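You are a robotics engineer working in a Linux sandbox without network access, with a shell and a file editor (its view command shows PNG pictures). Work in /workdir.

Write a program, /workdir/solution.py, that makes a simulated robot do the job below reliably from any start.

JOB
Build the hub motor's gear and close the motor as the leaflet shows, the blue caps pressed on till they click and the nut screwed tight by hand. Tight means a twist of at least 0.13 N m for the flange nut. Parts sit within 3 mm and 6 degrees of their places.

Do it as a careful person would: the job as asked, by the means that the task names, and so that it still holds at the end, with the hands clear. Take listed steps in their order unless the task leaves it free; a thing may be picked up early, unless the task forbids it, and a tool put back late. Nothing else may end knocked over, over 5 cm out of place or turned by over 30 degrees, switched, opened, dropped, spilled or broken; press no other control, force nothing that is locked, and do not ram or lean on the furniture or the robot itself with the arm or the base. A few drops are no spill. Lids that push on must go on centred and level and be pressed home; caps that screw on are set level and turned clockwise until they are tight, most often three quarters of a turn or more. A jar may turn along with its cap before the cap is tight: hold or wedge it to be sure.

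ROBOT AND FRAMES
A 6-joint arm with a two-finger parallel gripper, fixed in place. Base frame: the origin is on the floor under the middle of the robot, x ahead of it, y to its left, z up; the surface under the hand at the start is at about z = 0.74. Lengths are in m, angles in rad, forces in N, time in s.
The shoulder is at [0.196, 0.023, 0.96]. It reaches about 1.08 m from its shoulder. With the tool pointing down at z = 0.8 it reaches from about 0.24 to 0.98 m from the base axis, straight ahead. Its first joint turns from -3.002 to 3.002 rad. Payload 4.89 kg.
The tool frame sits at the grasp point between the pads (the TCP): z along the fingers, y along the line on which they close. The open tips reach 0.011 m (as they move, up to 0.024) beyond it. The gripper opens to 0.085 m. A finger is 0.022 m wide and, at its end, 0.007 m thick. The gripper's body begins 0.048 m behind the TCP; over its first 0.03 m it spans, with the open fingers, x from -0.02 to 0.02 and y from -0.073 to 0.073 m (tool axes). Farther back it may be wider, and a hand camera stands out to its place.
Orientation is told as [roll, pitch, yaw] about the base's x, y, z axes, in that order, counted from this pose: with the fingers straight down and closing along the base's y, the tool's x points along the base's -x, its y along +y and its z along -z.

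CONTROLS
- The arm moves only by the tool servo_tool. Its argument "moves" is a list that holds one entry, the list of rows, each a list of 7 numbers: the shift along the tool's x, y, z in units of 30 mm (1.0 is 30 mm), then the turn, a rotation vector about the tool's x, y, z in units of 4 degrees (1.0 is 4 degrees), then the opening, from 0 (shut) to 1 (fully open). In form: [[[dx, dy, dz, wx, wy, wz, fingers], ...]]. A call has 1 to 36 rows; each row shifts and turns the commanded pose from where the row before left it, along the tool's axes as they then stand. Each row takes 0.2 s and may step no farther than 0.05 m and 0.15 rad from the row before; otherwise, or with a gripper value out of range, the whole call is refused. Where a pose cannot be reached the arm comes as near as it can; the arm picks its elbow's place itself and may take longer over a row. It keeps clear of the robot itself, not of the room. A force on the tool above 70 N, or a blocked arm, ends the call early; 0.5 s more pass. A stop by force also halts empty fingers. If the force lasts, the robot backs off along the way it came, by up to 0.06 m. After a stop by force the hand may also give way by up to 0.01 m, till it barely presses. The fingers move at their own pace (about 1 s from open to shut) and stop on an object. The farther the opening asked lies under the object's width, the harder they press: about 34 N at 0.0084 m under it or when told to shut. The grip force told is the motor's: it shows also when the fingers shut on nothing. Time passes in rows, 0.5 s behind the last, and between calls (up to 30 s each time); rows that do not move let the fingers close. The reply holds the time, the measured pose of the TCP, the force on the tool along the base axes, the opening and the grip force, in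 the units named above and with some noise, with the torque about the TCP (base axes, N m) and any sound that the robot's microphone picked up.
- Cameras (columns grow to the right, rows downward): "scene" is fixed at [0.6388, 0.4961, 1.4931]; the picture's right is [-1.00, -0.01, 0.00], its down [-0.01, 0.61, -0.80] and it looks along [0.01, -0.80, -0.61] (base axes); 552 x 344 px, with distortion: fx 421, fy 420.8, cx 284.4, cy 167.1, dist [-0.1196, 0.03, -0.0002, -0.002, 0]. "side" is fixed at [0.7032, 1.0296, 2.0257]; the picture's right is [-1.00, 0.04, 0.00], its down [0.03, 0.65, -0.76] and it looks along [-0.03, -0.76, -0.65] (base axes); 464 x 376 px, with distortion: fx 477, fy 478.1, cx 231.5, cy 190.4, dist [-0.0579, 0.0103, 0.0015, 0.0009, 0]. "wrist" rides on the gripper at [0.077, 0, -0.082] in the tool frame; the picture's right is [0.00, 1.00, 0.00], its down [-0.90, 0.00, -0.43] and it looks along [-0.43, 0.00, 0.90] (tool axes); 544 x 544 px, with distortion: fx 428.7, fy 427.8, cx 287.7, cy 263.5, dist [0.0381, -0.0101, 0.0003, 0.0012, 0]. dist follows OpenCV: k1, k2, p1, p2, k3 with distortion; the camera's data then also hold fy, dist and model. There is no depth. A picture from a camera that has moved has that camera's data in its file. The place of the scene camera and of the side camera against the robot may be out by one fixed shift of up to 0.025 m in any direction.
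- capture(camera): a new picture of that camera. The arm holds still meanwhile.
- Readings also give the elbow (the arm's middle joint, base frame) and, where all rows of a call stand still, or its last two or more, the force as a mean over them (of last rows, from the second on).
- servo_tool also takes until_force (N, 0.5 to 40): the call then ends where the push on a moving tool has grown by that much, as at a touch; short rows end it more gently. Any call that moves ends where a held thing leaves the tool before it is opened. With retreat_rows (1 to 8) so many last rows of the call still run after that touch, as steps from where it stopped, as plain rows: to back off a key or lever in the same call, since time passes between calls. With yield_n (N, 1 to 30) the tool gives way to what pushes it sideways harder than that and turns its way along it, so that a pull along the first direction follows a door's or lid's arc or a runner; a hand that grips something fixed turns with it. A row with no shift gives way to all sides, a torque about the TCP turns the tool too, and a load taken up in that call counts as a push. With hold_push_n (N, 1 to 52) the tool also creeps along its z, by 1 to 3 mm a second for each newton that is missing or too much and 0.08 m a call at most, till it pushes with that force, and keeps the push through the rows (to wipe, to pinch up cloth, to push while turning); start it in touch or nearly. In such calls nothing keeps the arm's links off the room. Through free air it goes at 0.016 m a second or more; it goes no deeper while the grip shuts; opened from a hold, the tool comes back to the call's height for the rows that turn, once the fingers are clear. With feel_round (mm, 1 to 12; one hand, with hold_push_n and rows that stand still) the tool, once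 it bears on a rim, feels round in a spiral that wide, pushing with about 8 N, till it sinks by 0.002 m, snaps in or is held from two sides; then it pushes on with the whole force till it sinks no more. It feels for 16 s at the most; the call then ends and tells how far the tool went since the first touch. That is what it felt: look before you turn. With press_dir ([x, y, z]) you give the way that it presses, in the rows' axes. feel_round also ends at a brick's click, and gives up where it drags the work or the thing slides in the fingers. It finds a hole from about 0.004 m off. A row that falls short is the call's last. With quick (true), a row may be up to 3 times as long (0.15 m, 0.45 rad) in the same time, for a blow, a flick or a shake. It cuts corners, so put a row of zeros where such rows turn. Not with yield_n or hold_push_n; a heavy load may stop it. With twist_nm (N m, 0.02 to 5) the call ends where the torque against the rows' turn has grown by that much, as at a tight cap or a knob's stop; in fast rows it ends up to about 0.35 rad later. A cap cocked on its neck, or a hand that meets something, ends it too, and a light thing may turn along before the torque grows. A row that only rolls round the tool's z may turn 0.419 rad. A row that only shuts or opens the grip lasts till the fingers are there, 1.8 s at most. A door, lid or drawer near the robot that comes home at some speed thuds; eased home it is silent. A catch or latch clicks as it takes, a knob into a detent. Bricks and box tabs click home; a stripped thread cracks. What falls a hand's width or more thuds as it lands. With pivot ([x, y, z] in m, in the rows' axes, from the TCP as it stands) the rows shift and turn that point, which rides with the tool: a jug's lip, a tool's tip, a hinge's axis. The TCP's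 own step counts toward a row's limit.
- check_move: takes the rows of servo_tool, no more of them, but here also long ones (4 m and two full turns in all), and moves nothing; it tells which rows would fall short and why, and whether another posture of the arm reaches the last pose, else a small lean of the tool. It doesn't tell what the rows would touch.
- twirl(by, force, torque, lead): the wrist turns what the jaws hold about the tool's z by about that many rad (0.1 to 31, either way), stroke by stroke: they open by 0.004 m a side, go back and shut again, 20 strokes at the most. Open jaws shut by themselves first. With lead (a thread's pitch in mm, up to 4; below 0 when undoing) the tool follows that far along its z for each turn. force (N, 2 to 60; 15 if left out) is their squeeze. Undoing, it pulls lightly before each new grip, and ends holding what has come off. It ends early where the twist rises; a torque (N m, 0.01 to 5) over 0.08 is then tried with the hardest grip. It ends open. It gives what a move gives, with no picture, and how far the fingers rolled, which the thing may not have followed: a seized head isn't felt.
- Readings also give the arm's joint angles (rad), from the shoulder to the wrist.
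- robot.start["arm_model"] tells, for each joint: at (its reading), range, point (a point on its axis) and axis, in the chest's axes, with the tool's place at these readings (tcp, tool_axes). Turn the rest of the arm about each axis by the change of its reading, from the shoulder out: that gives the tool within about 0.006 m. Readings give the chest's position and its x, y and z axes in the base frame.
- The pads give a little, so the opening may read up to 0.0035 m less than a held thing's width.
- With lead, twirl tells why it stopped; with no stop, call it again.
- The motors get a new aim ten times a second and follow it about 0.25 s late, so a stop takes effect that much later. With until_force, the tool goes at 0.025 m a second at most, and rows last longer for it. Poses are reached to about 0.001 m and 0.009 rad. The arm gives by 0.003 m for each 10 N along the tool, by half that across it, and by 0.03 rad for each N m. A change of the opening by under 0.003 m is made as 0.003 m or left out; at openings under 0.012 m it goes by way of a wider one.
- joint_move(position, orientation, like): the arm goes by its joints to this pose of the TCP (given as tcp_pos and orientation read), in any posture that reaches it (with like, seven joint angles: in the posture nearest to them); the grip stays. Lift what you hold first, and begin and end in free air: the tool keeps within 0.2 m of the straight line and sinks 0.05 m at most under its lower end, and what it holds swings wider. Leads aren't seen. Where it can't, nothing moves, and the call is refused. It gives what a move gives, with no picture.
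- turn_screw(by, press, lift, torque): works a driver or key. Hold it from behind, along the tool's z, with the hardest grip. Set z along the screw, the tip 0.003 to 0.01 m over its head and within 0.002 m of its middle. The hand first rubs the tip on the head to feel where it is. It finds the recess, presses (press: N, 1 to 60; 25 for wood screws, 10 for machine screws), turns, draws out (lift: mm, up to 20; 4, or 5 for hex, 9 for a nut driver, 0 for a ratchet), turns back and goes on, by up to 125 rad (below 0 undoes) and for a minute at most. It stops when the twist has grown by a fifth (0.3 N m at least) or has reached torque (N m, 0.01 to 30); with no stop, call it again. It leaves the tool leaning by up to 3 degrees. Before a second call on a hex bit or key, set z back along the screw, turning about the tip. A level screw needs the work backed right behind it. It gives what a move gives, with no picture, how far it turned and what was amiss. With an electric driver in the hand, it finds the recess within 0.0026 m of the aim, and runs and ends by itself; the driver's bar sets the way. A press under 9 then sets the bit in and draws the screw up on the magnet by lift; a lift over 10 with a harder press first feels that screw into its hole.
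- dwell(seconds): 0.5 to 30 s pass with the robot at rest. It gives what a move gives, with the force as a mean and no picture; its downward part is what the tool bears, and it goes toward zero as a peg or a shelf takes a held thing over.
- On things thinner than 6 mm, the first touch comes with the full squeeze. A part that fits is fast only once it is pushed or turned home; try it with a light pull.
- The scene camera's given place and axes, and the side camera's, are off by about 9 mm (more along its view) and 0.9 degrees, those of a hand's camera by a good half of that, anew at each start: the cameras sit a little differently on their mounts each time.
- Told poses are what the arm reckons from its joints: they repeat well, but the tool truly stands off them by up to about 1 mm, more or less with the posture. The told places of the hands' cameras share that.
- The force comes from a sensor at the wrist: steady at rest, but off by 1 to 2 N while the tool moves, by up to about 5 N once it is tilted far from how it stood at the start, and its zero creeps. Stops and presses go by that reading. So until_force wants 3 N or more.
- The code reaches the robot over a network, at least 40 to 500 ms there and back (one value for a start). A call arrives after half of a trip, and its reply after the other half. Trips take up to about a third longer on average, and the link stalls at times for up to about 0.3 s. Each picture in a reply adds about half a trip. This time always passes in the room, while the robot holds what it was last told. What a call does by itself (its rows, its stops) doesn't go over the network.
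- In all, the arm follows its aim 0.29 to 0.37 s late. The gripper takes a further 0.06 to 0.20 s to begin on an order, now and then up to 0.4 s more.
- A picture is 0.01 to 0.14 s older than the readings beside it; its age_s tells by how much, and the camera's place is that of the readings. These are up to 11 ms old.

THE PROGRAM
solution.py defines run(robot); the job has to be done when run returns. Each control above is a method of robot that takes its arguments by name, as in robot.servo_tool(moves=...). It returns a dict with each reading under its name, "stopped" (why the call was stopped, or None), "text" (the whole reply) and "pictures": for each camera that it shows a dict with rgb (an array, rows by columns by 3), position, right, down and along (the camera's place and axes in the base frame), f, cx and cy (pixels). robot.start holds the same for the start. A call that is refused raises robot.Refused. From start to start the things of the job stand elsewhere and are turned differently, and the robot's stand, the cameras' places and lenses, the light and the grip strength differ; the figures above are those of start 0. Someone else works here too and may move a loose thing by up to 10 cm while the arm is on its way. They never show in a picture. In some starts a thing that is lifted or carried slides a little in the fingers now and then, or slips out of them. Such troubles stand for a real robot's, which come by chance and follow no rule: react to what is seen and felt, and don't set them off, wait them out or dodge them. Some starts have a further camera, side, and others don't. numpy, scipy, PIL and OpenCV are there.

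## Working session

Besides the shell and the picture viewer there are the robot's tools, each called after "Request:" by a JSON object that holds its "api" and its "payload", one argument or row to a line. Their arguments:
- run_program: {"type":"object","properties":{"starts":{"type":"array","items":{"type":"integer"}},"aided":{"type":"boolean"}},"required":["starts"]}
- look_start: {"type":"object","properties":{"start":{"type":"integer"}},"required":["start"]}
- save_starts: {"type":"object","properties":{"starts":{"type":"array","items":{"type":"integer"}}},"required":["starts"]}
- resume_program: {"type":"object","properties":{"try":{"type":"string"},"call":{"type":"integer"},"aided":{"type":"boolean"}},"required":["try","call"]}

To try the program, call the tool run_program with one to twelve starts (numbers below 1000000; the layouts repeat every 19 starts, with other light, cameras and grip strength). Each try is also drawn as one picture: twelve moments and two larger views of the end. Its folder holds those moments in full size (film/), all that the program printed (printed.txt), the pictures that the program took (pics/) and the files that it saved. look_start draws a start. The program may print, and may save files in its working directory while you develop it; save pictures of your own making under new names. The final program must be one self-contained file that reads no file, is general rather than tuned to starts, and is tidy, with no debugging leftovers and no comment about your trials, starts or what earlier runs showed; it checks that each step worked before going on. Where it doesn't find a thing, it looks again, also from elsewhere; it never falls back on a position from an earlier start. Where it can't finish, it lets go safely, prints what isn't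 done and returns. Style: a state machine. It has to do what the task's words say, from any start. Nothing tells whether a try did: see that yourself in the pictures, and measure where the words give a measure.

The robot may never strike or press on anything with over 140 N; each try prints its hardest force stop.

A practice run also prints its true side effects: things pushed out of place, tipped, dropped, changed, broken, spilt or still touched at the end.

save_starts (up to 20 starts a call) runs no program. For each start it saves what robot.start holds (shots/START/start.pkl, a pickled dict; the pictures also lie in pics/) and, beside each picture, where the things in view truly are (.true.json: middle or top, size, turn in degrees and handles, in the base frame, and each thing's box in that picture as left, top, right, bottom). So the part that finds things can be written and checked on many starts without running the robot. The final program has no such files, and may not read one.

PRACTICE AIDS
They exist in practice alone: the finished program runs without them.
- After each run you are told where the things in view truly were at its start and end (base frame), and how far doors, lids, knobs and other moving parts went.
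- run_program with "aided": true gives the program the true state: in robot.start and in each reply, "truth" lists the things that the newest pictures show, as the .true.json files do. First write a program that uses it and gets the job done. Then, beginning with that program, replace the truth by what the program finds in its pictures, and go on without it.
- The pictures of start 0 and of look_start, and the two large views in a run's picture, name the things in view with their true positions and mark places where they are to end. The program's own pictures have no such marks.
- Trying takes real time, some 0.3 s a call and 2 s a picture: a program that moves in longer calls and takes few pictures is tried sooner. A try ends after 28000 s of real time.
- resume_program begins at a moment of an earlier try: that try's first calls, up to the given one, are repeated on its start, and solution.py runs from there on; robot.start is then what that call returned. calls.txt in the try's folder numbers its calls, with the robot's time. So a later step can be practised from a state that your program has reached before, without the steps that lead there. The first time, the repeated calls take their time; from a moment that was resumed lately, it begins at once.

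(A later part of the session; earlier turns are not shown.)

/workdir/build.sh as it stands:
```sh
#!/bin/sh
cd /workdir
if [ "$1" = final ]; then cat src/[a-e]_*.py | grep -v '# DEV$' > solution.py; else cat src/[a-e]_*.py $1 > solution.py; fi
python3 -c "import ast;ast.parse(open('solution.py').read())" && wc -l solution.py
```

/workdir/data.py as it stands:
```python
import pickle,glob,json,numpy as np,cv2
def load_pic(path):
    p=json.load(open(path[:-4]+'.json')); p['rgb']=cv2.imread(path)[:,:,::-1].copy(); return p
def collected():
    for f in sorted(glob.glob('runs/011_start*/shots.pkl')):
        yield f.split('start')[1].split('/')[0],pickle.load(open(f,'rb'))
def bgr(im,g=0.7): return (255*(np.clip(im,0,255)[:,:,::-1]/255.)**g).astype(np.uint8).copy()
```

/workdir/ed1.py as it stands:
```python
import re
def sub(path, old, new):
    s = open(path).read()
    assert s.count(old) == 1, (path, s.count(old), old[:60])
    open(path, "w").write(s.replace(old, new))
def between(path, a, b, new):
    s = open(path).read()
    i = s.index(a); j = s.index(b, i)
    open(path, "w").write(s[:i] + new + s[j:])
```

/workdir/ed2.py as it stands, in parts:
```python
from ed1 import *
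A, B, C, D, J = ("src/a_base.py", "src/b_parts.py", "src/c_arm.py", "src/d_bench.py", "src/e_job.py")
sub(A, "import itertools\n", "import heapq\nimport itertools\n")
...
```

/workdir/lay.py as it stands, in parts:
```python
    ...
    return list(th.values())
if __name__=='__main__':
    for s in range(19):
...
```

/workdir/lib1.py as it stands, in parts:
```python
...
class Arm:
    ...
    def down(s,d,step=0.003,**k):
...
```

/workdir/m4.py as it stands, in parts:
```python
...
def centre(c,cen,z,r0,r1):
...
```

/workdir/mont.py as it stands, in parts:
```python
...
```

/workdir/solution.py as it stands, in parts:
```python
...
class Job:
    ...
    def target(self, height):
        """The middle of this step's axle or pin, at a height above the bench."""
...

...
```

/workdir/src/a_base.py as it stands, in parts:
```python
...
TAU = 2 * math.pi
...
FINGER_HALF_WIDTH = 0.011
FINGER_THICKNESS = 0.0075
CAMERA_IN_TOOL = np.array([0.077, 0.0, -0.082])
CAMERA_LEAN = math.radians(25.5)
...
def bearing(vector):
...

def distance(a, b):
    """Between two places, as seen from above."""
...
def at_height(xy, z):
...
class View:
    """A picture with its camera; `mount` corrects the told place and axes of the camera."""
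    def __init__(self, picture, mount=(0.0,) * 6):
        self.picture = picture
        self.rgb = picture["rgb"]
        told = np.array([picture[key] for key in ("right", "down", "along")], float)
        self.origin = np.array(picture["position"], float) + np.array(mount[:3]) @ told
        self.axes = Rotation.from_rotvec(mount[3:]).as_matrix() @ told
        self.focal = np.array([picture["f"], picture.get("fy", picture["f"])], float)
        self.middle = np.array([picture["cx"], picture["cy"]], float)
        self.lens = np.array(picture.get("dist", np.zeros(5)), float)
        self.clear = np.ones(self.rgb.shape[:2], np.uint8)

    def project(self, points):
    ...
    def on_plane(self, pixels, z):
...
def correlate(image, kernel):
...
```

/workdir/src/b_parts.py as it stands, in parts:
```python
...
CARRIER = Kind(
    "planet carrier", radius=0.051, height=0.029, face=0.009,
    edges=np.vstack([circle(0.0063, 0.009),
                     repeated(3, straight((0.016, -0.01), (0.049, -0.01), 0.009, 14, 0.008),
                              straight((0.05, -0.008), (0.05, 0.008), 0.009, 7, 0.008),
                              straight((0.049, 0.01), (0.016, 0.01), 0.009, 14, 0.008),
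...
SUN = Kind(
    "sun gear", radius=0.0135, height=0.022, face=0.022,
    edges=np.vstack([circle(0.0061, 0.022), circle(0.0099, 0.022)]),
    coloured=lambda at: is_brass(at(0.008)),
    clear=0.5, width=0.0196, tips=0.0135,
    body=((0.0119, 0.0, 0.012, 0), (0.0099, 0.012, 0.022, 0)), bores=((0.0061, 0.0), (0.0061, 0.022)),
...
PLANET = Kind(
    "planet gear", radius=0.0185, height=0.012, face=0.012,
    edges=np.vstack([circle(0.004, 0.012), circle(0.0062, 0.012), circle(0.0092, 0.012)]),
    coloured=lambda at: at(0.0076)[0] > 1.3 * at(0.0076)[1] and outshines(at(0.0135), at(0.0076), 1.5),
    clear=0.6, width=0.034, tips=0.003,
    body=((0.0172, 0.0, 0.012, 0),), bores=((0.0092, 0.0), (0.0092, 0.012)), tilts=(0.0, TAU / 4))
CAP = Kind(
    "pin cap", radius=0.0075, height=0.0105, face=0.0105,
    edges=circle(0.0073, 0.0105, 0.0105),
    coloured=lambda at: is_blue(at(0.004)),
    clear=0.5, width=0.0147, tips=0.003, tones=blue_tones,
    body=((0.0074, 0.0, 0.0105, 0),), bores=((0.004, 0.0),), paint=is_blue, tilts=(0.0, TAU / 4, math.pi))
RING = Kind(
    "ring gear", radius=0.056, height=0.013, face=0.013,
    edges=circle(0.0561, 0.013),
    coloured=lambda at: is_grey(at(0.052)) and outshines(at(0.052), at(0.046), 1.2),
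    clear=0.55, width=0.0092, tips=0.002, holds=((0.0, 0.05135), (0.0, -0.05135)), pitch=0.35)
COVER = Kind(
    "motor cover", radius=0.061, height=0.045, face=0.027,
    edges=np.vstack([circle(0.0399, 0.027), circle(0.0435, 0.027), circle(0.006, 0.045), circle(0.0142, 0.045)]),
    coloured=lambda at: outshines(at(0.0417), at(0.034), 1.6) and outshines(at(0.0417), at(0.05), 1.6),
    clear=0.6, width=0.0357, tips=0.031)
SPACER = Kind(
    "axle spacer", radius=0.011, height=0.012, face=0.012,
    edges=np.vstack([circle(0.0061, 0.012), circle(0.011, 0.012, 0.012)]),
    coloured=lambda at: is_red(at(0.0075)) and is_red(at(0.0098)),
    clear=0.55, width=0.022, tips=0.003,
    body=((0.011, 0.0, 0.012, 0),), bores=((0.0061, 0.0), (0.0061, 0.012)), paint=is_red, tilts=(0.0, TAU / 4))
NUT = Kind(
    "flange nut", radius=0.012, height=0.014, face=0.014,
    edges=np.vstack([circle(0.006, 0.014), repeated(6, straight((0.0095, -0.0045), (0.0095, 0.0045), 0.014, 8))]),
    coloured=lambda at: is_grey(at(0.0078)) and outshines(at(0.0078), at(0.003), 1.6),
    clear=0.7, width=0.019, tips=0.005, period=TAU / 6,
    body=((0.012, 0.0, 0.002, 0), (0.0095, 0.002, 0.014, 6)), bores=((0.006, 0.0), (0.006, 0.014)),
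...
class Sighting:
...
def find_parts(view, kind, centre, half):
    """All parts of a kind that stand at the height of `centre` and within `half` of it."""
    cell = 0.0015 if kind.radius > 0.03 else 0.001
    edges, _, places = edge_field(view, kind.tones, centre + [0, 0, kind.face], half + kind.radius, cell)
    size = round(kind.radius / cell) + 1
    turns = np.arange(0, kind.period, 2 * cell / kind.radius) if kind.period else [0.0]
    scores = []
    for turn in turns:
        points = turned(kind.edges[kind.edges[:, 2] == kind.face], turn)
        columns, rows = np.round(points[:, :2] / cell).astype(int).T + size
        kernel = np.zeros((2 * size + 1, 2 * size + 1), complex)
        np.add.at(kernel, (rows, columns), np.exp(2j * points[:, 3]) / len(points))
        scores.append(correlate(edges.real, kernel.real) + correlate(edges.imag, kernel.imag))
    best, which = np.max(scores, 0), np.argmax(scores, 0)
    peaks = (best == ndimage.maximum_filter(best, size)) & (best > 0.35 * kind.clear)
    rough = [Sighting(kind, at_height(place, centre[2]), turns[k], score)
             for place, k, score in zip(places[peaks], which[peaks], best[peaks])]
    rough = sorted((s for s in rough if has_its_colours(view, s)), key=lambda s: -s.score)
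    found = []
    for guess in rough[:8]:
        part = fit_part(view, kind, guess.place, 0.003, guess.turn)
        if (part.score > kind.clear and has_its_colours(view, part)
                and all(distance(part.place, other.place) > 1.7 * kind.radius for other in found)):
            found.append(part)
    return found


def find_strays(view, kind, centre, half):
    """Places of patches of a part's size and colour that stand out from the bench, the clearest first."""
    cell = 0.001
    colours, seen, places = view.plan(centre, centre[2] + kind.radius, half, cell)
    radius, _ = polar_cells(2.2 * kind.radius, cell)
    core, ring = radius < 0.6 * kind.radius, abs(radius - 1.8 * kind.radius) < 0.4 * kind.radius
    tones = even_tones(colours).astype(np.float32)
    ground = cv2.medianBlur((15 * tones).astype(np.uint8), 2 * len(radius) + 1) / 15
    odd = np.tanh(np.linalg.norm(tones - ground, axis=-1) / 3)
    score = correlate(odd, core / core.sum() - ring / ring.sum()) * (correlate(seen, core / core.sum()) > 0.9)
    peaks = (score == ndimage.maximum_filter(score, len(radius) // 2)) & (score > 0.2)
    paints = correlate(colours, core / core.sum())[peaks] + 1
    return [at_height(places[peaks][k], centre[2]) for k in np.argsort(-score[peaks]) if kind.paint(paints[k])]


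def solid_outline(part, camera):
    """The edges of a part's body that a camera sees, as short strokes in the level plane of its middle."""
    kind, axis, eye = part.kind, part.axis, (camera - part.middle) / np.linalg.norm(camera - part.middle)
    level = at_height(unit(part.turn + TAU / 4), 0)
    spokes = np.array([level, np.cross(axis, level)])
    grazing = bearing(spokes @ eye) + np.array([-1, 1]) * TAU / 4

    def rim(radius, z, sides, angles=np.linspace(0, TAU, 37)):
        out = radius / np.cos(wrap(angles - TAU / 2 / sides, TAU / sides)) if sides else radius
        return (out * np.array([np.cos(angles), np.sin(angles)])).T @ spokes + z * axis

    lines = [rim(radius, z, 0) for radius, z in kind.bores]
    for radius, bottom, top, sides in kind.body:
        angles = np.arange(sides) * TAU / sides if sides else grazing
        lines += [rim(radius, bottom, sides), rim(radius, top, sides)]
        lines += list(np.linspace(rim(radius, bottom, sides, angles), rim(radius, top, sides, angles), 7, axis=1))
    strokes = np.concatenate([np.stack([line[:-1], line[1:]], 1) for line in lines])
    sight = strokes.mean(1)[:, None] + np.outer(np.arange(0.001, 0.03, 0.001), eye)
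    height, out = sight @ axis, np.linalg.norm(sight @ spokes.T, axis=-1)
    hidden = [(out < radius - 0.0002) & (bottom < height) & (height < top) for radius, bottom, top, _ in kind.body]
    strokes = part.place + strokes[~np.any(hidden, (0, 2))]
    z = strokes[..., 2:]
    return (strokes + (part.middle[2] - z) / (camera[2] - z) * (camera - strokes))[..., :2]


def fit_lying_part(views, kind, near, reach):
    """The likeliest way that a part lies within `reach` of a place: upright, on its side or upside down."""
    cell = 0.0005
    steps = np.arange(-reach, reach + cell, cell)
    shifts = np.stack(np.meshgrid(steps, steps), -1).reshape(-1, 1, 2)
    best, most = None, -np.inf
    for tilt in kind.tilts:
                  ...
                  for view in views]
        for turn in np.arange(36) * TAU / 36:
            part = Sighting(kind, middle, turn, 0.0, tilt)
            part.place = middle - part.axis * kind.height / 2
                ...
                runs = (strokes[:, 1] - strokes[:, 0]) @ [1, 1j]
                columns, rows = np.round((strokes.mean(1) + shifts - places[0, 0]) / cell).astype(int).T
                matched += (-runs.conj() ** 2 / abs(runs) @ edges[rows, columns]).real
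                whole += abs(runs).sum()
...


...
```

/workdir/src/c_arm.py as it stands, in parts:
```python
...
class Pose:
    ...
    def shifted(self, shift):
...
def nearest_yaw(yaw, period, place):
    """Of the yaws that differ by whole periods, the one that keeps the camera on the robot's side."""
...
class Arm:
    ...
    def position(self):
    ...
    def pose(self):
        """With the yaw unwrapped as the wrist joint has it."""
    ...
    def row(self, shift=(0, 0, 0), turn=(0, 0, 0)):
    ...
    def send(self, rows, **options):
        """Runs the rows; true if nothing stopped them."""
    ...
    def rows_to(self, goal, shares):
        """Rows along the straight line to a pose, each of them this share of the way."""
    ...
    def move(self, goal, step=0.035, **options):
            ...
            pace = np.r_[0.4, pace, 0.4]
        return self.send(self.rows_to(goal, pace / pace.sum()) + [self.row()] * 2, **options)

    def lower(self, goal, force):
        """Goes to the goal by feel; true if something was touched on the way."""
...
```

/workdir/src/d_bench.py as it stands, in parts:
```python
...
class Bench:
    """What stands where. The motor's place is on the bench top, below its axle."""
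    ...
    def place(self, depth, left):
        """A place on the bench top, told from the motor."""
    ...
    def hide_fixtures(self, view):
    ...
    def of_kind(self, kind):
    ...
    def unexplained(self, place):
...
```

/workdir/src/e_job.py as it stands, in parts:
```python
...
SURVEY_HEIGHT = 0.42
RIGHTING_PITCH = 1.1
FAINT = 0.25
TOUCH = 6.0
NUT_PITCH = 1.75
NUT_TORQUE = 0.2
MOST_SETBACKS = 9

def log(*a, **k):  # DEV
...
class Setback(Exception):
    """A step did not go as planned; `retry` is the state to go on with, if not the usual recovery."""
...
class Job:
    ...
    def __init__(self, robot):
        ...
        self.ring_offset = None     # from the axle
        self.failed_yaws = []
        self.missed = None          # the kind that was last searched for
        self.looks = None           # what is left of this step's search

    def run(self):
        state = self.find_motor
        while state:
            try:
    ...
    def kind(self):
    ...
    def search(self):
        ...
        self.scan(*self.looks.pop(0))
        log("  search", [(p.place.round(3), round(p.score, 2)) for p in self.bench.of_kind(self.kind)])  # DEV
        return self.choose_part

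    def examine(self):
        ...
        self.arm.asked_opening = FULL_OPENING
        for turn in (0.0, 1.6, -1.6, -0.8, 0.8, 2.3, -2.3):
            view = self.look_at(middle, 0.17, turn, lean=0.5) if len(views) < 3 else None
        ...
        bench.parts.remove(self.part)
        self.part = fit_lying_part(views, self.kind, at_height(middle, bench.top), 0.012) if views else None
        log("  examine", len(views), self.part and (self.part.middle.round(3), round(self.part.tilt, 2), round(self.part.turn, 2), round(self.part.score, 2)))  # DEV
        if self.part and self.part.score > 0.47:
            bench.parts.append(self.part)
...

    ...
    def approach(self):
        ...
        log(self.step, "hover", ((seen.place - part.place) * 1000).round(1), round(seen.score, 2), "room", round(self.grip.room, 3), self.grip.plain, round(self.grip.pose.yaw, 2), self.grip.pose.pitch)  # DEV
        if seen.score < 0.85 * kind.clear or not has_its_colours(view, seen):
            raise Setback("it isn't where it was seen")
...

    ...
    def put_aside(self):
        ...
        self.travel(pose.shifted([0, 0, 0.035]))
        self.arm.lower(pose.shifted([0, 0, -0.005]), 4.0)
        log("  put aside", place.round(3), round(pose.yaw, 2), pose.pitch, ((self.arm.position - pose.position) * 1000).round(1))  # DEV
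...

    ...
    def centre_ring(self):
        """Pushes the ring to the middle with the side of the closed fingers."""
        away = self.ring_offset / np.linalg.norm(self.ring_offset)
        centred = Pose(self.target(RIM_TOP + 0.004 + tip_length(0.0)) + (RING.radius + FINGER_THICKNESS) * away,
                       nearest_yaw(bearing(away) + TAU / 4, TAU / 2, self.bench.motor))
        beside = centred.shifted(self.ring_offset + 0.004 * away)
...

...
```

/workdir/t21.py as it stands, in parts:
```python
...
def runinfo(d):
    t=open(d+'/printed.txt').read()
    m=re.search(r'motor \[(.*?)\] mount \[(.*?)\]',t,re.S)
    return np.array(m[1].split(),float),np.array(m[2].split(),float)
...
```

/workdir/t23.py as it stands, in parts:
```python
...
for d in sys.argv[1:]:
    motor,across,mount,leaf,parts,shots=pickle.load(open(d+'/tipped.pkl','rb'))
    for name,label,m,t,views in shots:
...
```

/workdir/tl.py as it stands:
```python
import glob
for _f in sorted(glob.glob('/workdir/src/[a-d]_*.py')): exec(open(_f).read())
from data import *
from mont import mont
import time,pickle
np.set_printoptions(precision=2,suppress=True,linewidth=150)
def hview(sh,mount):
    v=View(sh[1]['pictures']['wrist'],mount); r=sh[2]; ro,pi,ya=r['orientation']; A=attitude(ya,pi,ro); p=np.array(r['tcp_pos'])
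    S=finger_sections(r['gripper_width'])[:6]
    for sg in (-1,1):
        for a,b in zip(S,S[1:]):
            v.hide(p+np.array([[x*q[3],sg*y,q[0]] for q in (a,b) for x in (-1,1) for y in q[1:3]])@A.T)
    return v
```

```bash
cd /workdir && for s in 0 5; do echo == $s; grep -v 'grip \[\|above \[\|entry\|twirl\|touch' runs/022_start$s/log.txt | sed 's/np.float64//g; s/array//g' | cut -c1-150 ; done | head -230
```

```text
== 0
motor [ 0.6869 -0.3326  0.7402] mount [-0.0001  0.0026 -0.0114 -0.0011 -0.0043 -0.0043] 0.12 [-44.9 -44.9]
leaflet (([ 0.93575668, -0.30397725]), ([ 0.62645769, -0.58868432]))
parts 12
planet carrier hover [ 1.9 -0.8  0. ] 0.5 room 0.024 True -0.74 0.0
  seated [-0.83 -0.14] 0.58 0.015
  put aside [ 0.63  -0.191  0.74 ] 0.68 1.1 [ 0.1  0.3 14. ]
== tipped sun gear 1
  search [(([ 0.643, -0.182,  0.74 ]), 0.0), (([0.73 , 0.011, 0.74 ]), 0.0)]
  examine 3 (([ 0.644, -0.185,  0.752]), 1.78, (0.7), (0.62))
  put aside [ 0.658 -0.163  0.74 ] 0.23 1.1 [ 0.6 -0.1 15.3]
  search [(([ 0.673, -0.159,  0.74 ]), 0.66)]
  examine 3 (([ 0.673, -0.159,  0.751]), 0.0, (3.32), (0.63))
sun gear hover [-0.2 -0.3  0. ] 0.57 room 0.027 True -0.26 0.0
  seated [-0.56  0.21] 0.5 0.784
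planet gear 1 hover [ 0.7 -0.1  0. ] 0.83 room 0.058 True -0.13 0.0
  seated [-1.53 -0.28] 0.83 0.784
planet gear 2 hover [ 1.2 -0.3  0. ] 0.84 room 0.033 True -0.13 0.0
  seated [ 0.97 -0.14] 0.84 0.784
  put aside [ 0.786 -0.092  0.74 ] 0.87 1.1 [ 23.8 -18.   25.3]
  examine 3 (([ 0.791, -0.089,  0.757]), 1.57, (6.11), (0.14))
== tipped planet gear 2
  search [(([ 0.814, -0.088,  0.74 ]), 0.0), (([ 0.697, -0.218,  0.74 ]), 0.0), (([0.846, 0.095, 0.74 ]), 0.0), (([ 0.762, -0.273,  0.74 ]), 0.0), (([
  examine 3 (([ 0.815, -0.095,  0.757]), 1.57, (0.7), (0.65))
  put aside [ 0.348 -0.475  0.74 ] -2.03 1.1 [-0.2 -0.9 13.3]
  search [(([ 0.348, -0.474,  0.74 ]), 0.97)]
  examine 3 (([ 0.348, -0.472,  0.746]), 0.0, (0.35), (0.66))
planet gear 3 hover [ 0.1 -2.4  0. ] 0.91 room 0.071 True -1.05 0.0
  seated [ 0.07 -0.49] 0.82 0.784
pin cap 1 hover [ 0.1 -0.3  0. ] 0.88 room 0.056 True -0.26 0.0
  seated [-0.21 -0.35] 0.88 0.784
pin cap 2 hover [ 0.2 -0.2  0. ] 0.87 room 0.077 True -0.26 0.0
  seated [-0.07  0.35] 0.89 0.784
  put aside [ 0.757 -0.064  0.74 ] 0.91 1.1 [-0.1  0.1 12.8]
  examine 3 (([ 0.762, -0.052,  0.748]), 1.57, (3.49), (0.15))
== tipped pin cap 2
  search [(([ 0.775, -0.043,  0.74 ]), 0.88)]
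  examine 3 (([ 0.775, -0.043,  0.745]), 3.14, (0.35), (0.89))
  put aside [ 0.771 -0.05   0.74 ] 0.93 1.1 [-0.  -0.6 13.8]
  search [(([ 0.774, -0.046,  0.74 ]), 0.73)]
  examine 3 (([ 0.773, -0.046,  0.748]), 1.57, (1.05), (0.74))
  put aside [ 0.771 -0.05   0.74 ] 0.93 1.1 [ 0.3 -0.5  9.3]
  search [(([ 0.778, -0.047,  0.74 ]), 0.89)]
  examine 3 (([ 0.778, -0.047,  0.745]), 3.14, (1.4), (0.89))
  put aside [ 0.771 -0.05   0.74 ] 0.93 1.1 [ 0.3 -0.2 13.6]
  search [(([ 0.763, -0.058,  0.74 ]), 0.89)]
  examine 3 (([ 0.762, -0.058,  0.745]), 3.14, (1.4), (0.91))
  put aside [ 0.757 -0.064  0.74 ] 0.91 1.1 [-0.3  0.2 13.7]
  search [(([ 0.762, -0.061,  0.74 ]), 0.68)]
  examine 3 (([ 0.762, -0.061,  0.748]), 1.57, (0.87), (0.75))
  put aside [ 0.757 -0.064  0.74 ] 0.91 1.1 [ 0.3 -0.4  9.6]
  search [(([ 0.761, -0.058,  0.74 ]), 0.89)]
  examine 3 (([ 0.761, -0.058,  0.745]), 3.14, (3.84), (0.89))
  put aside [ 0.757 -0.064  0.74 ] 0.91 1.1 [ 0.2 -0.2 13.6]
  search [(([ 0.752, -0.073,  0.74 ]), 0.88)]
  examine 3 (([ 0.752, -0.073,  0.745]), 3.14, (4.01), (0.9))
  put aside [ 0.743 -0.078  0.74 ] 0.89 1.1 [-0.4  0.5 13.6]
  search [(([ 0.749, -0.077,  0.74 ]), 0.73)]
  examine 3 (([ 0.749, -0.078,  0.748]), 1.57, (1.05), (0.75))
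  put aside [ 0.743 -0.078  0.74 ] 0.89 1.1 [0.1 0.1 8.8]
  search [(([ 0.747, -0.076,  0.74 ]), 0.88)]
  examine 3 (([ 0.746, -0.076,  0.745]), 3.14, (2.79), (0.89))
  put aside [ 0.743 -0.078  0.74 ] 0.89 1.1 [-0.5 -0.1 13.1]
  search [(([ 0.75 , -0.077,  0.74 ]), 0.73)]
  examine 3 (([ 0.75 , -0.077,  0.748]), 1.57, (0.87), (0.74))
  put aside [ 0.743 -0.078  0.74 ] 0.89 1.1 [0.3 0.4 9.4]
  search [(([ 0.747, -0.071,  0.74 ]), 0.89)]
  examine 3 (([ 0.747, -0.071,  0.745]), 3.14, (0.87), (0.89))
  put aside [ 0.743 -0.078  0.74 ] 0.89 1.1 [-0.  -0.  13.6]
  search [(([ 0.746, -0.075,  0.74 ]), 0.7)]
  examine 3 (([ 0.745, -0.075,  0.748]), 1.57, (0.87), (0.75))
  put aside [ 0.743 -0.078  0.74 ] 0.89 1.1 [0.2 0.1 8.9]
  search [(([ 0.746, -0.076,  0.74 ]), 0.89)]
  examine 3 (([ 0.746, -0.076,  0.745]), 3.14, (4.01), (0.9))
  put aside [ 0.743 -0.078  0.74 ] 0.89 1.1 [-0.1 -0.5 12.9]
  search [(([ 0.734, -0.088,  0.74 ]), 0.89)]
  examine 3 (([ 0.734, -0.088,  0.745]), 3.14, (1.4), (0.89))
  put aside [ 0.729 -0.092  0.74 ] 0.86 1.1 [-0.3 -0.2 13.7]
  search [(([ 0.722, -0.102,  0.74 ]), 0.89)]
  examine 3 (([ 0.721, -0.102,  0.745]), 3.14, (3.84), (0.9))
  put aside [ 0.715 -0.106  0.74 ] 0.34 1.1 [-2.1  0.2 29.1]
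  search [(([ 0.683, -0.133,  0.74 ]), 0.9)]
  examine 3 (([ 0.682, -0.133,  0.745]), 0.0, (1.75), (0.89))
pin cap 3 hover [ 0.4 -0.1  0. ] 0.87 room 0.043 True -0.26 0.0
  seated [-0.21 -0.14] 0.89 0.784
ring gear hover [ 0.7 -0.3  0. ] 0.88 room 0.035 True -0.78 0.35
  seated [0.56 2.78] 0.56 0.784
!! ring gear: it lies off centre at 1703.8 inspect (0.052, (0.225)) [ 0.677 -0.384  0.965]
  nudged 2.4 [0.5, 1.6, 1.5]
  seated [-0.56 -2.08] 0.54 0.784
!! ring gear: it lies off centre at 1723.7 inspect (0.052, (0.224)) [ 0.677 -0.384  0.964]
  nudged 0.6 [-1.4, -2.2, 2.4]
  seated [1.25 3.19] 0.56 0.784
!! ring gear: it lies off centre at 1742.2 inspect (0.053, (0.225)) [ 0.676 -0.384  0.965]
  nudged 2.1 [0.7, 1.3, 1.4]
  seated [-0.97 -1.94] 0.56 0.784
motor cover hover [ 0.3 -0.7  0. ] 0.91 room 0.14 True -0.91 0.0
  seated [ 0.28 -0.14] 0.94 0.784
  put aside [ 0.503 -0.319  0.74 ] -1.62 1.1 [ 0.3  0.5 12.8]
  examine 3 (([ 0.505, -0.327,  0.751]), 1.57, (4.71), (0.84))
  put aside [ 0.503 -0.319  0.74 ] -1.62 1.1 [ 0.2 -0.7  9.5]
== tipped axle spacer 2
  search [(([ 0.505, -0.323,  0.74 ]), 0.83)]
  examine 3 (([ 0.505, -0.323,  0.746]), 0.0, (0.35), (0.94))
axle spacer hover [ 0.1 -0.3  0. ] 0.72 room 0.04 True -0.65 0.0
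  seated [0.62 0.83] 0.68 0.784
  put aside [ 0.503 -0.319  0.74 ] -1.62 1.1 [-0.4  0.2 14.3]
  examine 3 (([ 0.506, -0.326,  0.751]), 1.78, (1.4), (0.35))
== tipped flange nut 2
  search [(([ 0.504, -0.328,  0.74 ]), 0.0), (([ 0.656, -0.537,  0.74 ]), 0.0), (([ 0.743, -0.458,  0.74 ]), 0.0), (([ 0.751, -0.24 ,  0.74 ]), 0.0)]
  examine 3 (([ 0.503, -0.333,  0.751]), 1.78, (4.71), (0.59))
  put aside [ 0.503 -0.347  0.74 ] -1.16 1.1 [ 0.2  0.1 12.4]
  search [(([ 0.506, -0.354,  0.74 ]), 0.91)]
  examine 3 (([ 0.506, -0.354,  0.747]), 0.0, (5.06), (0.76))
flange nut hover [ 0.1 -0.2  0. ] 0.59 room 0.032 True -0.7 0.0
!! flange nut: it isn't where it was seen at 2098.3 approach (0.182, (0.083)) [ 0.506 -0.353  0.823]
  search [(([ 0.506, -0.354,  0.74 ]), 0.93)]
  examine 3 (([ 0.506, -0.354,  0.747]), 0.0, (5.06), (0.77))
flange nut hover [0. 0. 0.] 0.59 room 0.032 True -0.7 0.0
!! flange nut: it isn't where it was seen at 2136.7 approach (0.182, (0.083)) [ 0.506 -0.353  0.824]
  search [(([ 0.506, -0.354,  0.74 ]), 0.93)]
  examine 3 (([ 0.506, -0.354,  0.747]), 0.0, (5.06), (0.78))
flange nut hover [ 0.2 -0.5  0. ] 0.58 room 0.031 True -0.7 0.0
!! flange nut: it isn't where it was seen at 2174.6 approach (0.182, (0.083)) [ 0.506 -0.353  0.823]
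  search [(([ 0.506, -0.354,  0.74 ]), 0.93)]
  examine 3 (([ 0.506, -0.354,  0.747]), 0.0, (0.87), (0.78))
flange nut hover [-0.1 -0.2  0. ] 0.56 room 0.031 True -0.7 0.0
!! flange nut: it isn't where it was seen at 2213.3 approach (0.182, (0.083)) [ 0.507 -0.354  0.823]
  search [(([ 0.506, -0.354,  0.74 ]), 0.93)]
  examine 3 (([ 0.506, -0.354,  0.747]), 0.0, (0.87), (0.78))
flange nut hover [-0.1 -0.3  0. ] 0.59 room 0.032 True -0.7 0.0
!! flange nut: it isn't where it was seen at 2252.0 approach (0.182, (0.083)) [ 0.506 -0.353  0.823]
  search [(([ 0.506, -0.354,  0.74 ]), 0.93)]
  examine 3 (([ 0.506, -0.354,  0.747]), 0.0, (5.06), (0.78))
flange nut hover [ 0.2 -0.1  0. ] 0.58 room 0.032 True -0.7 0.0
!! flange nut: it isn't where it was seen at 2290.4 approach (0.182, (0.083)) [ 0.506 -0.354  0.824]
  search [(([ 0.507, -0.354,  0.74 ]), 0.92)]
  examine 3 (([ 0.506, -0.354,  0.747]), 0.0, (5.06), (0.77))
flange nut hover [ 0.1 -0.1  0. ] 0.59 room 0.032 True -0.7 0.0
!! flange nut: it isn't where it was seen at 2328.7 approach (0.182, (0.083)) [ 0.506 -0.353  0.824]
  search [(([ 0.506, -0.354,  0.74 ]), 0.92)]
  examine 3 (([ 0.507, -0.354,  0.747]), 0.0, (0.87), (0.77))
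flange nut hover [-0.4 -0.1  0. ] 0.58 room 0.031 True -0.7 0.0
!! flange nut: it isn't where it was seen at 2366.8 approach (0.182, (0.083)) [ 0.506 -0.354  0.823]
  search [(([ 0.506, -0.354,  0.74 ]), 0.93)]
  examine 3 (([ 0.506, -0.354,  0.747]), 0.0, (0.87), (0.77))
flange nut hover [0.3 0.2 0. ] 0.61 room 0.032 True -0.7 0.0
  nut proud 0.2
  seated [0.   0.42] 0.68 0.792
== 5
motor [ 0.5789 -0.2255  0.7395] mount [ 0.0051  0.0042  0.0019 -0.003   0.0051 -0.001 ] 0.19 [-44.9 -44.9]
leaflet (([ 0.80953419, -0.29165849]), ([ 0.4888953 , -0.56505692]))
parts 12
planet carrier hover [ 0.3 -0.7  0. ] 0.6 room 0.045 True -0.86 0.0
  seated [-0.14  0.42] 0.64 -0.007
  put aside [ 0.664 -0.084  0.739] 0.36 1.1 [-0.2 -0.2 13.6]
== tipped sun gear 1
  search [(([ 0.677, -0.082,  0.739]), 0.0), (([ 0.749, -0.278,  0.739]), 0.0), (([0.843, 0.126, 0.739]), 0.0), (([0.936, 0.032, 0.739]), 0.0), (([ 0.
  examine 3 (([ 0.674, -0.085,  0.751]), 1.78, (0.35), (0.52))
  put aside [ 0.664 -0.084  0.739] 0.86 1.1 [-0.3 -0.4 13.2]
  search [(([ 0.665, -0.081,  0.739]), 0.84)]
  examine 3 (([ 0.664, -0.081,  0.75 ]), 0.0, (2.09), (0.64))
sun gear hover [0.3 0.8 0. ] 0.63 room 0.031 True -0.13 0.0
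  seated [-0.35  0.  ] 0.52 0.784
planet gear 1 hover [-0.4 -0.2  0. ] 0.89 room 0.031 True -0.26 0.0
  seated [-0.42  0.28] 0.85 0.784
planet gear 2 hover [0.2 0.2 0. ] 0.91 room 0.021 True 0.0 0.0
!! planet gear 2: the fingers closed to 0.0000 m at 331.2 take (0.295, (0.026)) [0.715 0.036 0.766]
  search [(([0.776, 0.025, 0.739]), 0.96), (([0.87 , 0.052, 0.739]), 0.92)]
  examine 3 (([0.774, 0.023, 0.745]), 0.0, (0.35), (0.6))
planet gear 2 hover [1.5 1.5 0. ] 0.9 room 0.03 True 0.0 0.0
  seated [-0.56  0.42] 0.85 0.784
  put aside [0.791 0.015 0.739] 1.02 1.1 [-0.7  0.  18.1]
  examine 3 (([0.794, 0.021, 0.757]), 1.57, (1.05), (0.61))
  put aside [0.791 0.015 0.739] 1.02 1.1 [-0.1 -1.3 12.4]
== tipped planet gear 2
  search [(([0.791, 0.016, 0.739]), 0.97)]
  examine 3 (([0.789, 0.014, 0.745]), 0.0, (0.35), (0.62))
planet gear 3 hover [1.5 1.3 0. ] 0.91 room 0.046 True 0.0 0.0
  seated [-0.21  1.25] 0.86 0.784
pin cap 1 hover [ 1.6 -0.4  0. ] 0.86 room 0.006 False -0.78 0.0
  put aside [ 0.55  -0.056  0.739] -0.79 0.0 [-0.   0.2  0.1]
pin cap 1 hover [0.3 0.5 0. ] 0.89 room 0.029 True -0.13 0.0
  seated [-0.28 -0.62] 0.9 0.784
pin cap 2 hover [-0.2  0.3  0. ] 0.88 room 0.106 True 0.13 0.0
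  seated [ 0.07 -0.42] 0.91 0.784
  put aside [0.734 0.1   0.739] 1.15 1.1 [ 0.4  0.8 13.2]
== tipped pin cap 1
  search [(([0.74 , 0.105, 0.739]), 0.73)]
  examine 3 (([0.74 , 0.105, 0.747]), 1.57, (1.4), (0.79))
  put aside [0.748 0.114 0.739] 1.16 1.1 [-0.3  0.1  9.6]
  search [(([0.75 , 0.119, 0.739]), 0.89)]
  examine 3 (([0.75 , 0.119, 0.745]), 0.0, (1.75), (0.89))
pin cap 3 hover [-0.1  0.3  0. ] 0.89 room 0.172 True 0.13 0.0
  seated [0.14 0.07] 0.91 0.784
ring gear hover [-0.1  0.   0. ] 0.91 room 0.041 True -0.91 0.35
  seated [0.   0.14] 0.61 0.784
motor cover hover [-0.6  0.7  0. ] 0.91 room 0.114 True -1.05 0.0
  seated [-0.42  0.14] 0.95 0.784
  put aside [ 0.565 -0.042  0.739] 0.42 1.1 [ 0.6 -0.7 13.5]
== tipped axle spacer 1
  search [(([ 0.572, -0.038,  0.739]), 0.0)]
  examine 3 (([ 0.572, -0.038,  0.75 ]), 1.57, (0.35), (0.77))
  put aside [ 0.565 -0.042  0.739] 0.42 1.1 [-0.3 -0.1 10.5]
  search [(([ 0.567, -0.04 ,  0.739]), 0.88)]
  examine 3 (([ 0.567, -0.039,  0.745]), 0.0, (0.0), (0.96))
axle spacer hover [-0.6 -0.2  0. ] 0.82 room 0.033 True -0.13 0.0
  seated [-0.42 -0.49] 0.81 0.784
  put aside [ 0.24  -0.367  0.739] -1.12 1.1 [ 0.3 -0.4 13.6]
  examine 3 (([ 0.245, -0.377,  0.75 ]), 1.78, (5.24), (0.51))
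  put aside [ 0.24  -0.367  0.739] -1.12 1.1 [ 0.  -0.1 11.1]
== tipped flange nut 2
  search [(([ 0.242, -0.367,  0.739]), 0.0), (([ 0.143, -0.392,  0.739]), 0.0)]
  examine 3 (([ 0.24 , -0.367,  0.746]), 3.14, (6.11), (0.82))
  put aside [ 0.24  -0.367  0.739] -1.12 1.1 [ 0.   0.7 14.1]
  search [(([ 0.24 , -0.363,  0.739]), 0.0), (([ 0.143, -0.394,  0.739]), 0.0), (([ 0.369, -0.619,  0.739]), 0.0), (([ 0.476, -0.441,  0.739]), 0.0)]
  examine 3 (([ 0.24 , -0.366,  0.75 ]), 1.78, (2.09), (0.55))
  put aside [ 0.24  -0.367  0.739] -1.12 1.1 [ 0.3 -0.3 14. ]
  search [(([ 0.241, -0.374,  0.739]), 0.96)]
  examine 3 (([ 0.24 , -0.374,  0.746]), 0.0, (5.93), (0.79))
flange nut hover [0.4 0.6 0. ] 0.83 room 0.208 True -0.87 0.0
  nut proud 0.3
  seated [-0.21 -0.83] 0.77 0.834
```

```bash
cd /workdir && head -3 runs/022_start0/calls.txt | cut -c1-250; grep -n -i 'stop\|short' runs/022_start0/calls.txt | sed -n 1,22p | cut -c1-220; ls runs/022_start0/pics | wc -l
```

```text
1 1.4 s servo_tool
2 3.0 s servo_tool
3 7.5 s servo_tool
428
```

```bash
cd /workdir && cat > t24.py <<'E'
exec(open('tl.py').read())
import re,sys,json
def runinfo(d):
    t=open(d+'/log.txt').read()
    m=re.search(r'motor \[(.*?)\] mount \[(.*?)\]',t,re.S)
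    return np.array(m[1].split(),float),np.array(m[2].split(),float)
def close_views(d,place,tol=0.004):
    motor,mount=runinfo(d); out=[]
    for f in sorted(glob.glob(d+'/pics/*_wrist.png')):
        j=json.load(open(f[:-4]+'.json')); j=j.get('camera',j); o=np.array(j['position'])
        if abs(o[2]-motor[2]-0.178)<0.025 and abs(distance(o,place)-0.093)<0.02: out.append(f)
    return motor,mount,out
if __name__=='__main__':
    d='runs/022_start0'; p=np.array([0.749,-0.077,0.748])
    motor,mount,fs=close_views(d,p); print([f[-13:-10] for f in fs])
    ims=[]
    for f in fs:
        v=View(load_pic(f),mount); x,y=v.project(p).round().astype(int)
        if 50<x<494 and 50<y<494:
            im=cv2.resize(np.clip(v.rgb[y-40:y+40,x-40:x+40,::-1]*2.0,0,255).astype('uint8'),None,fx=2,fy=2,interpolation=cv2.INTER_CUBIC)
            cv2.putText(im,f[-13:-10],(2,12),0,0.4,(255,255,255)); ims.append(im)
    ims=ims[15:42]
    while len(ims)%9: ims.append(ims[0]*0)
    cv2.imwrite('v/a.png',np.vstack([np.hstack(ims[i:i+9]) for i in range(0,len(ims),9)]))
E
python3 t24.py
```

```text
['109', '244', '246', '259', '323', '398', '400', '402', '410', '435', '485', '488', '511', '513', '515', '536', '538', '561', '563', '565', '586', '588', '590', '612', '614', '616', '637', '639', '641', '662', '664', '667', '687', '689', '691', '713', '715', '717', '738', '740', '742']
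```

View /workdir/v/a.png

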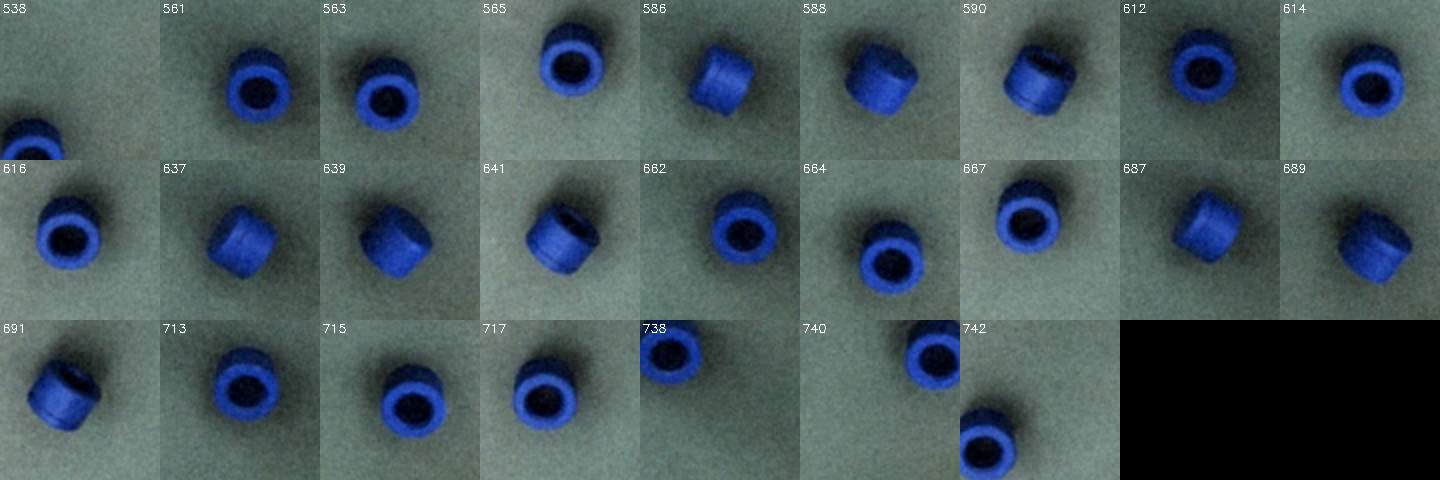

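```bash
cd /workdir && python3 - <<'E'
from ed1 import *
p='src/b_parts.py'
sub(p,'''def fit_lying_part(views, kind, near, reach):
    """The likeliest way that a part lies within `reach` of a place: upright, on its side or upside down."""
    cell = 0.0005
''','''def fit_lying_part(views, kind, near, turns):
    """The likeliest way that a part lies near a place: upright, on its side or upside down."""
    cell, reach = 0.0005, 0.015
''')
sub(p,'        for turn in np.arange(36) * TAU / 36:\n','        for turn in turns:\n')
sub(p,'''                columns, rows = np.round((strokes.mean(1) + shifts - places[0, 0]) / cell).astype(int).T
''','''                cells = np.round((strokes.mean(1) + shifts - places[0, 0]) / cell).astype(int)
                columns, rows = cells.clip(0, len(edges) - 1).T
''')
sub(p,'& (score > 0.2)','& (score > 0.33)')
p='src/e_job.py'
sub(p,'''        self.part = fit_lying_part(views, self.kind, at_height(middle, bench.top), 0.012) if views else None
''','''        self.part = fit_lying_part(views, self.kind, at_height(middle, bench.top), self.likely_turns) if views else None
        self.likely_turns = ALL_TURNS
''')
sub(p,'self.part.score > 0.47','self.part.score > 0.37')
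sub(p,'(0.0, 1.6, -1.6, -0.8, 0.8, 2.3, -2.3)','(0.0, 1.9, -1.9, -1.0, 1.0)')
sub(p,'''RIGHTING_PITCH = 1.1
''','''RIGHTING_PITCH = 1.1
ALL_TURNS = np.radians(np.arange(-180, 180, 10))
''')
sub(p,'''        self.looks = None           # what is left of this step's search
''','''        self.looks = None           # what is left of this step's search
        self.likely_turns = ALL_TURNS   # where the top of a tipped part may point
''')
sub(p,'''        self.failed_yaws = []
        return self.begin_search if self.part.tilt else self.plan_grip
''','''        self.failed_yaws = []
        if self.part.upside_down:
            self.likely_turns = self.arm.pose.yaw + math.pi + ALL_TURNS / 2
        if self.part.tilt:
            raise Setback("it had tipped over and was turned", self.begin_search)
        return self.plan_grip
''')
sub(p,'MOST_SETBACKS = 9','MOST_SETBACKS = 12')
sub(p,'seen.score < 0.85 * kind.clear','seen.score < 0.65 * kind.clear')
sub(p,'self.arm.lower(pose.shifted([0, 0, -0.005]), 4.0)','self.arm.lower(pose.shifted([0, 0, -0.005]), TOUCH)')
sub(p,'with the side of the closed fingers','with the edge of the closed fingers')
sub(p,'(RING.radius + FINGER_THICKNESS) * away','(RING.radius + FINGER_HALF_WIDTH) * away')
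sub(p,'nearest_yaw(bearing(away) + TAU / 4, TAU / 2, self.bench.motor)','nearest_yaw(bearing(away), TAU / 2, self.bench.motor)')
sub('src/a_base.py','FINGER_THICKNESS = 0.0075\n','')
p='src/c_arm.py'
sub(p,'''        return self.send(self.rows_to(goal, pace / pace.sum()) + [self.row()] * 2, **options)
''','''        ok = self.send(self.rows_to(goal, pace / pace.sum()) + [self.row()] * 2, **options)  # DEV
        if distance(self.position, goal.position) > 0.006 and "left the tool" not in self.reading["text"]: log("  ?? missed", ((self.position - goal.position) * 1000).round(), start.position.round(3), round(start.yaw, 2), goal.position.round(3), round(goal.yaw, 2), round(goal.pitch, 2), self.reading["joint angles"], self.reading["stopped"], self.reading["text"][:200].replace("\\n", " "))  # DEV
        return ok  # DEV
        return self.send(self.rows_to(goal, pace / pace.sum()) + [self.row()] * 2, **options)
''')
sub('src/e_job.py','''log("  search", [(p.place.round(3), round(p.score, 2)) for p in self.bench.of_kind(self.kind)])''','''log("  search", len(self.bench.of_kind(self.kind)), [(p.place[:2].round(3).tolist(), round(p.score, 2)) for p in self.bench.of_kind(self.kind)[:2]])''')
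E
cat > t25.py <<'E'
from t24 import *
for d,f,p in (('runs/022_start71',None,(0.607,0.073)),('runs/022_start74',None,(0.651,-0.026))):
    motor,mount=runinfo(d); n=0
    for f in sorted(glob.glob(d+'/pics/*_wrist.png')):
        v=View(load_pic(f),mount)
        if v.origin[2]-motor[2]<0.3 or int(f[-13:-10])<90: continue
        c=at_height(v.on_plane([v.middle*[1,0.8]],motor[2])[0],motor[2])
        b=Bench(motor,-0.78,0); b.hide_fixtures(v)
        st=find_strays(v,SUN,c,min(0.65*np.linalg.norm(v.origin-c),0.33))
        print(f[-13:-10],[(round(distance(q,p),3),tuple(v.project(q).round().astype(int).tolist())) for q in st][:7]); n+=1
        if n>4: break
E
python3 t25.py
```

```text
129 [(0.012, (287, 192)), (0.294, (32, 373)), (0.293, (61, 392)), (0.265, (361, 427)), (0.309, (440, 436)), (0.271, (495, 370))]
157 [(0.003, (265, 174)), (0.294, (29, 370)), (0.267, (349, 426)), (0.31, (441, 430)), (0.275, (494, 368)), (0.256, (395, 404))]
231 [(0.003, (285, 190)), (0.262, (387, 427)), (0.299, (59, 397)), (0.293, (34, 373)), (0.26, (496, 372)), (0.293, (441, 433))]
271 [(0.343, (531, 309)), (0.502, (337, 413)), (0.435, (16, 76)), (0.308, (265, 223))]
333 [(0.73, (139, 422)), (0.515, (327, 303)), (0.549, (124, 262))]
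100 [(0.004, (259, 157)), (0.279, (528, 315))]
156 [(0.003, (302, 183)), (0.298, (138, 424)), (0.209, (528, 272))]
197 [(0.415, (531, 294)), (0.424, (441, 323)), (0.376, (16, 68)), (0.551, (339, 408)), (0.306, (263, 212)), (0.583, (286, 422)), (0.461, (489, 340))]
230 [(0.313, (400, 1)), (0.351, (534, 263)), (0.675, (234, 320))]
242 [(0.622, (493, 342)), (0.618, (521, 337)), (0.547, (406, 299))]
```

```bash
cd /workdir && python3 mont.py v/a.png 3 0.8 runs/022_start71/pics/157_wrist.png runs/022_start74/pics/197_wrist.png runs/022_start74/pics/242_wrist.png
```

```text
(no output)
```

View /workdir/v/a.png

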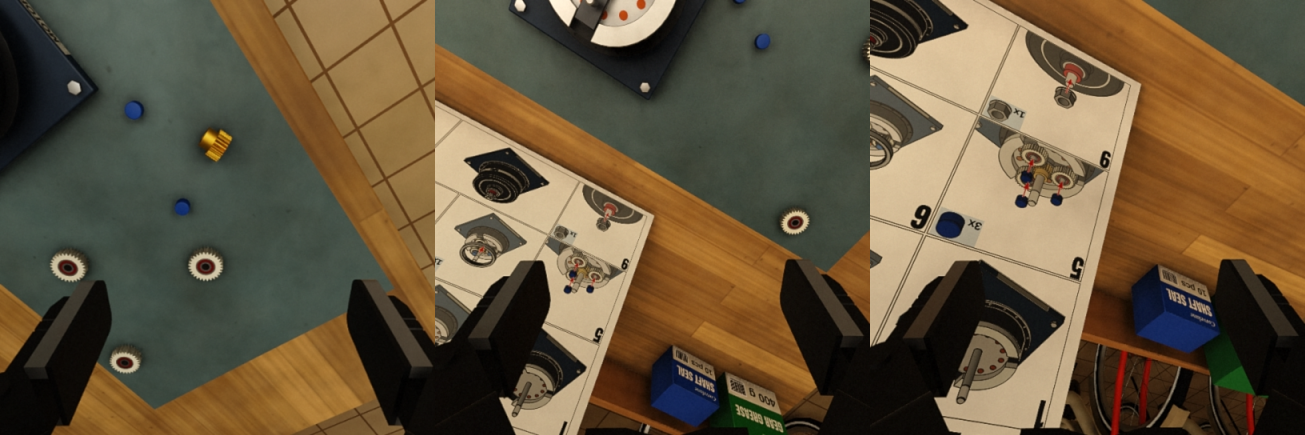

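```bash
cd /workdir && python3 - <<'E'
from ed1 import *
p='src/b_parts.py'
sub(p,'2 * len(radius) + 1) / 15','len(radius)) / 15')
sub(p,'(correlate(seen, core / core.sum()) > 0.9)','(correlate(seen, ring / ring.sum()) > 0.8) * seen')
E
python3 t25.py; cat > t26.py <<'E'
exec(open('tl.py').read())
K={k.name:k for k in (SUN,PLANET,CAP,SPACER,NUT)}
src=open('src/b_parts.py').read(); i=src.index('def find_strays'); j=src.index('def solid_outline')
exec(src[i:j].replace('return [at_height(places[peaks][k], centre[2])','return [(at_height(places[peaks][k], centre[2]),float(score[peaks][k]))').replace('> 0.33','> 0.15'))
for d in ('runs/021_start0','runs/021_start5'):
    motor,across,mount,leaf,parts,shots=pickle.load(open(d+'/tipped.pkl','rb'))
    b=Bench(motor,across,0,leaf,[Sighting(next(k for k in (CARRIER,RING,COVER,*K.values()) if k.name==n),p,0,1) for n,p in parts])
    for name,label,m,t,views in shots:
        v=View(views[0][0],mount); v.clear=views[0][1].copy(); b.hide_fixtures(v)
        st=find_strays(v,K[name],at_height(m,motor[2]),0.22)
        print(name,label[0],[round(s,2) for p,s in st if distance(p,m)<0.02],[round(s,2) for p,s in st if distance(p,m)>=0.02 and b.unexplained(p)][:6])
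E
python3 t26.py
```

```text
129 [(0.012, (287, 191)), (0.256, (425, 397))]
157 [(0.003, (266, 175)), (0.256, (424, 391))]
231 [(0.003, (285, 192)), (0.254, (425, 407))]
271 [(0.394, (271, 313))]
333 [(0.514, (327, 302)), (0.463, (185, 188))]
100 [(0.003, (258, 156))]
156 [(0.003, (302, 183))]
197 [(0.405, (267, 299)), (0.458, (487, 338)), (0.546, (333, 405)), (0.484, (424, 366)), (0.527, (238, 378))]
230 [(0.596, (184, 250)), (0.674, (236, 321))]
242 [(0.61, (488, 336)), (0.531, (299, 277))]
sun gear side [0.8] [0.16]
sun gear down [0.8] []
planet gear side [0.75] [0.16]
planet gear down [0.74] [0.58]
axle spacer side [0.84] []
flange nut side [0.53] [0.46, 0.43]
flange nut down [0.7] [0.45]
sun gear side [0.74] [0.43, 0.17]
sun gear down [0.76] []
planet gear side [0.76] [0.47]
planet gear down [0.79] [0.5]
pin cap side [0.62] []
pin cap down [0.73] []
axle spacer side [0.77] []
flange nut side [0.79] [0.57, 0.54, 0.52, 0.42, 0.15]
flange nut down [0.81] [0.58, 0.54, 0.18, 0.17]
```

```bash
cd /workdir && ./build.sh dev_tip2.py && cat > chk.py <<'E'
import importlib.util as u, sys, ast, builtins, re
s=u.spec_from_file_location('s','solution.py');m=u.module_from_spec(s);sys.modules['s']=m;s.loader.exec_module(m)
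src=open('solution.py').read(); t=ast.parse(src)
stored={n.id for n in ast.walk(t) if isinstance(n,ast.Name) and not isinstance(n.ctx,ast.Load)}|{a.arg for n in ast.walk(t) if isinstance(n,ast.arguments) for a in n.args+n.kwonlyargs+[x for x in (n.vararg,n.kwarg) if x]}|{n.name for n in ast.walk(t) if isinstance(n,(ast.FunctionDef,ast.ClassDef,ast.ExceptHandler))}
loaded={n.id for n in ast.walk(t) if isinstance(n,ast.Name) and isinstance(n.ctx,ast.Load)}
print('undefined',loaded-stored-set(dir(builtins))-set(vars(m)))
attrs={n.attr for n in ast.walk(t) if isinstance(n,ast.Attribute) and isinstance(n.ctx,ast.Load)}
print('unused',[k for k in vars(m) if not k.startswith('__') and k not in loaded], [n.name for n in ast.walk(t) if isinstance(n,ast.FunctionDef) and n.name not in loaded|attrs and not n.name.startswith('__')])
own={n.name for n in ast.walk(t) if isinstance(n,ast.FunctionDef)}|{n.attr for n in ast.walk(t) if isinstance(n,ast.Attribute) and isinstance(n.ctx,ast.Store)}|{n.target.id for n in ast.walk(t) if isinstance(n,ast.AnnAssign)}
print('self.?',{n.attr for n in ast.walk(t) if isinstance(n,ast.Attribute) and isinstance(n.value,ast.Name) and n.value.id in('self','bench','arm')}-own)
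print('long',[i+1 for i,l in enumerate(src.split('\n')) if len(l)>120 and not l.endswith('# DEV')])
E
python3 chk.py
```

```text
1575 solution.py
undefined set()
unused ['run'] []
self.? set()
long []
```

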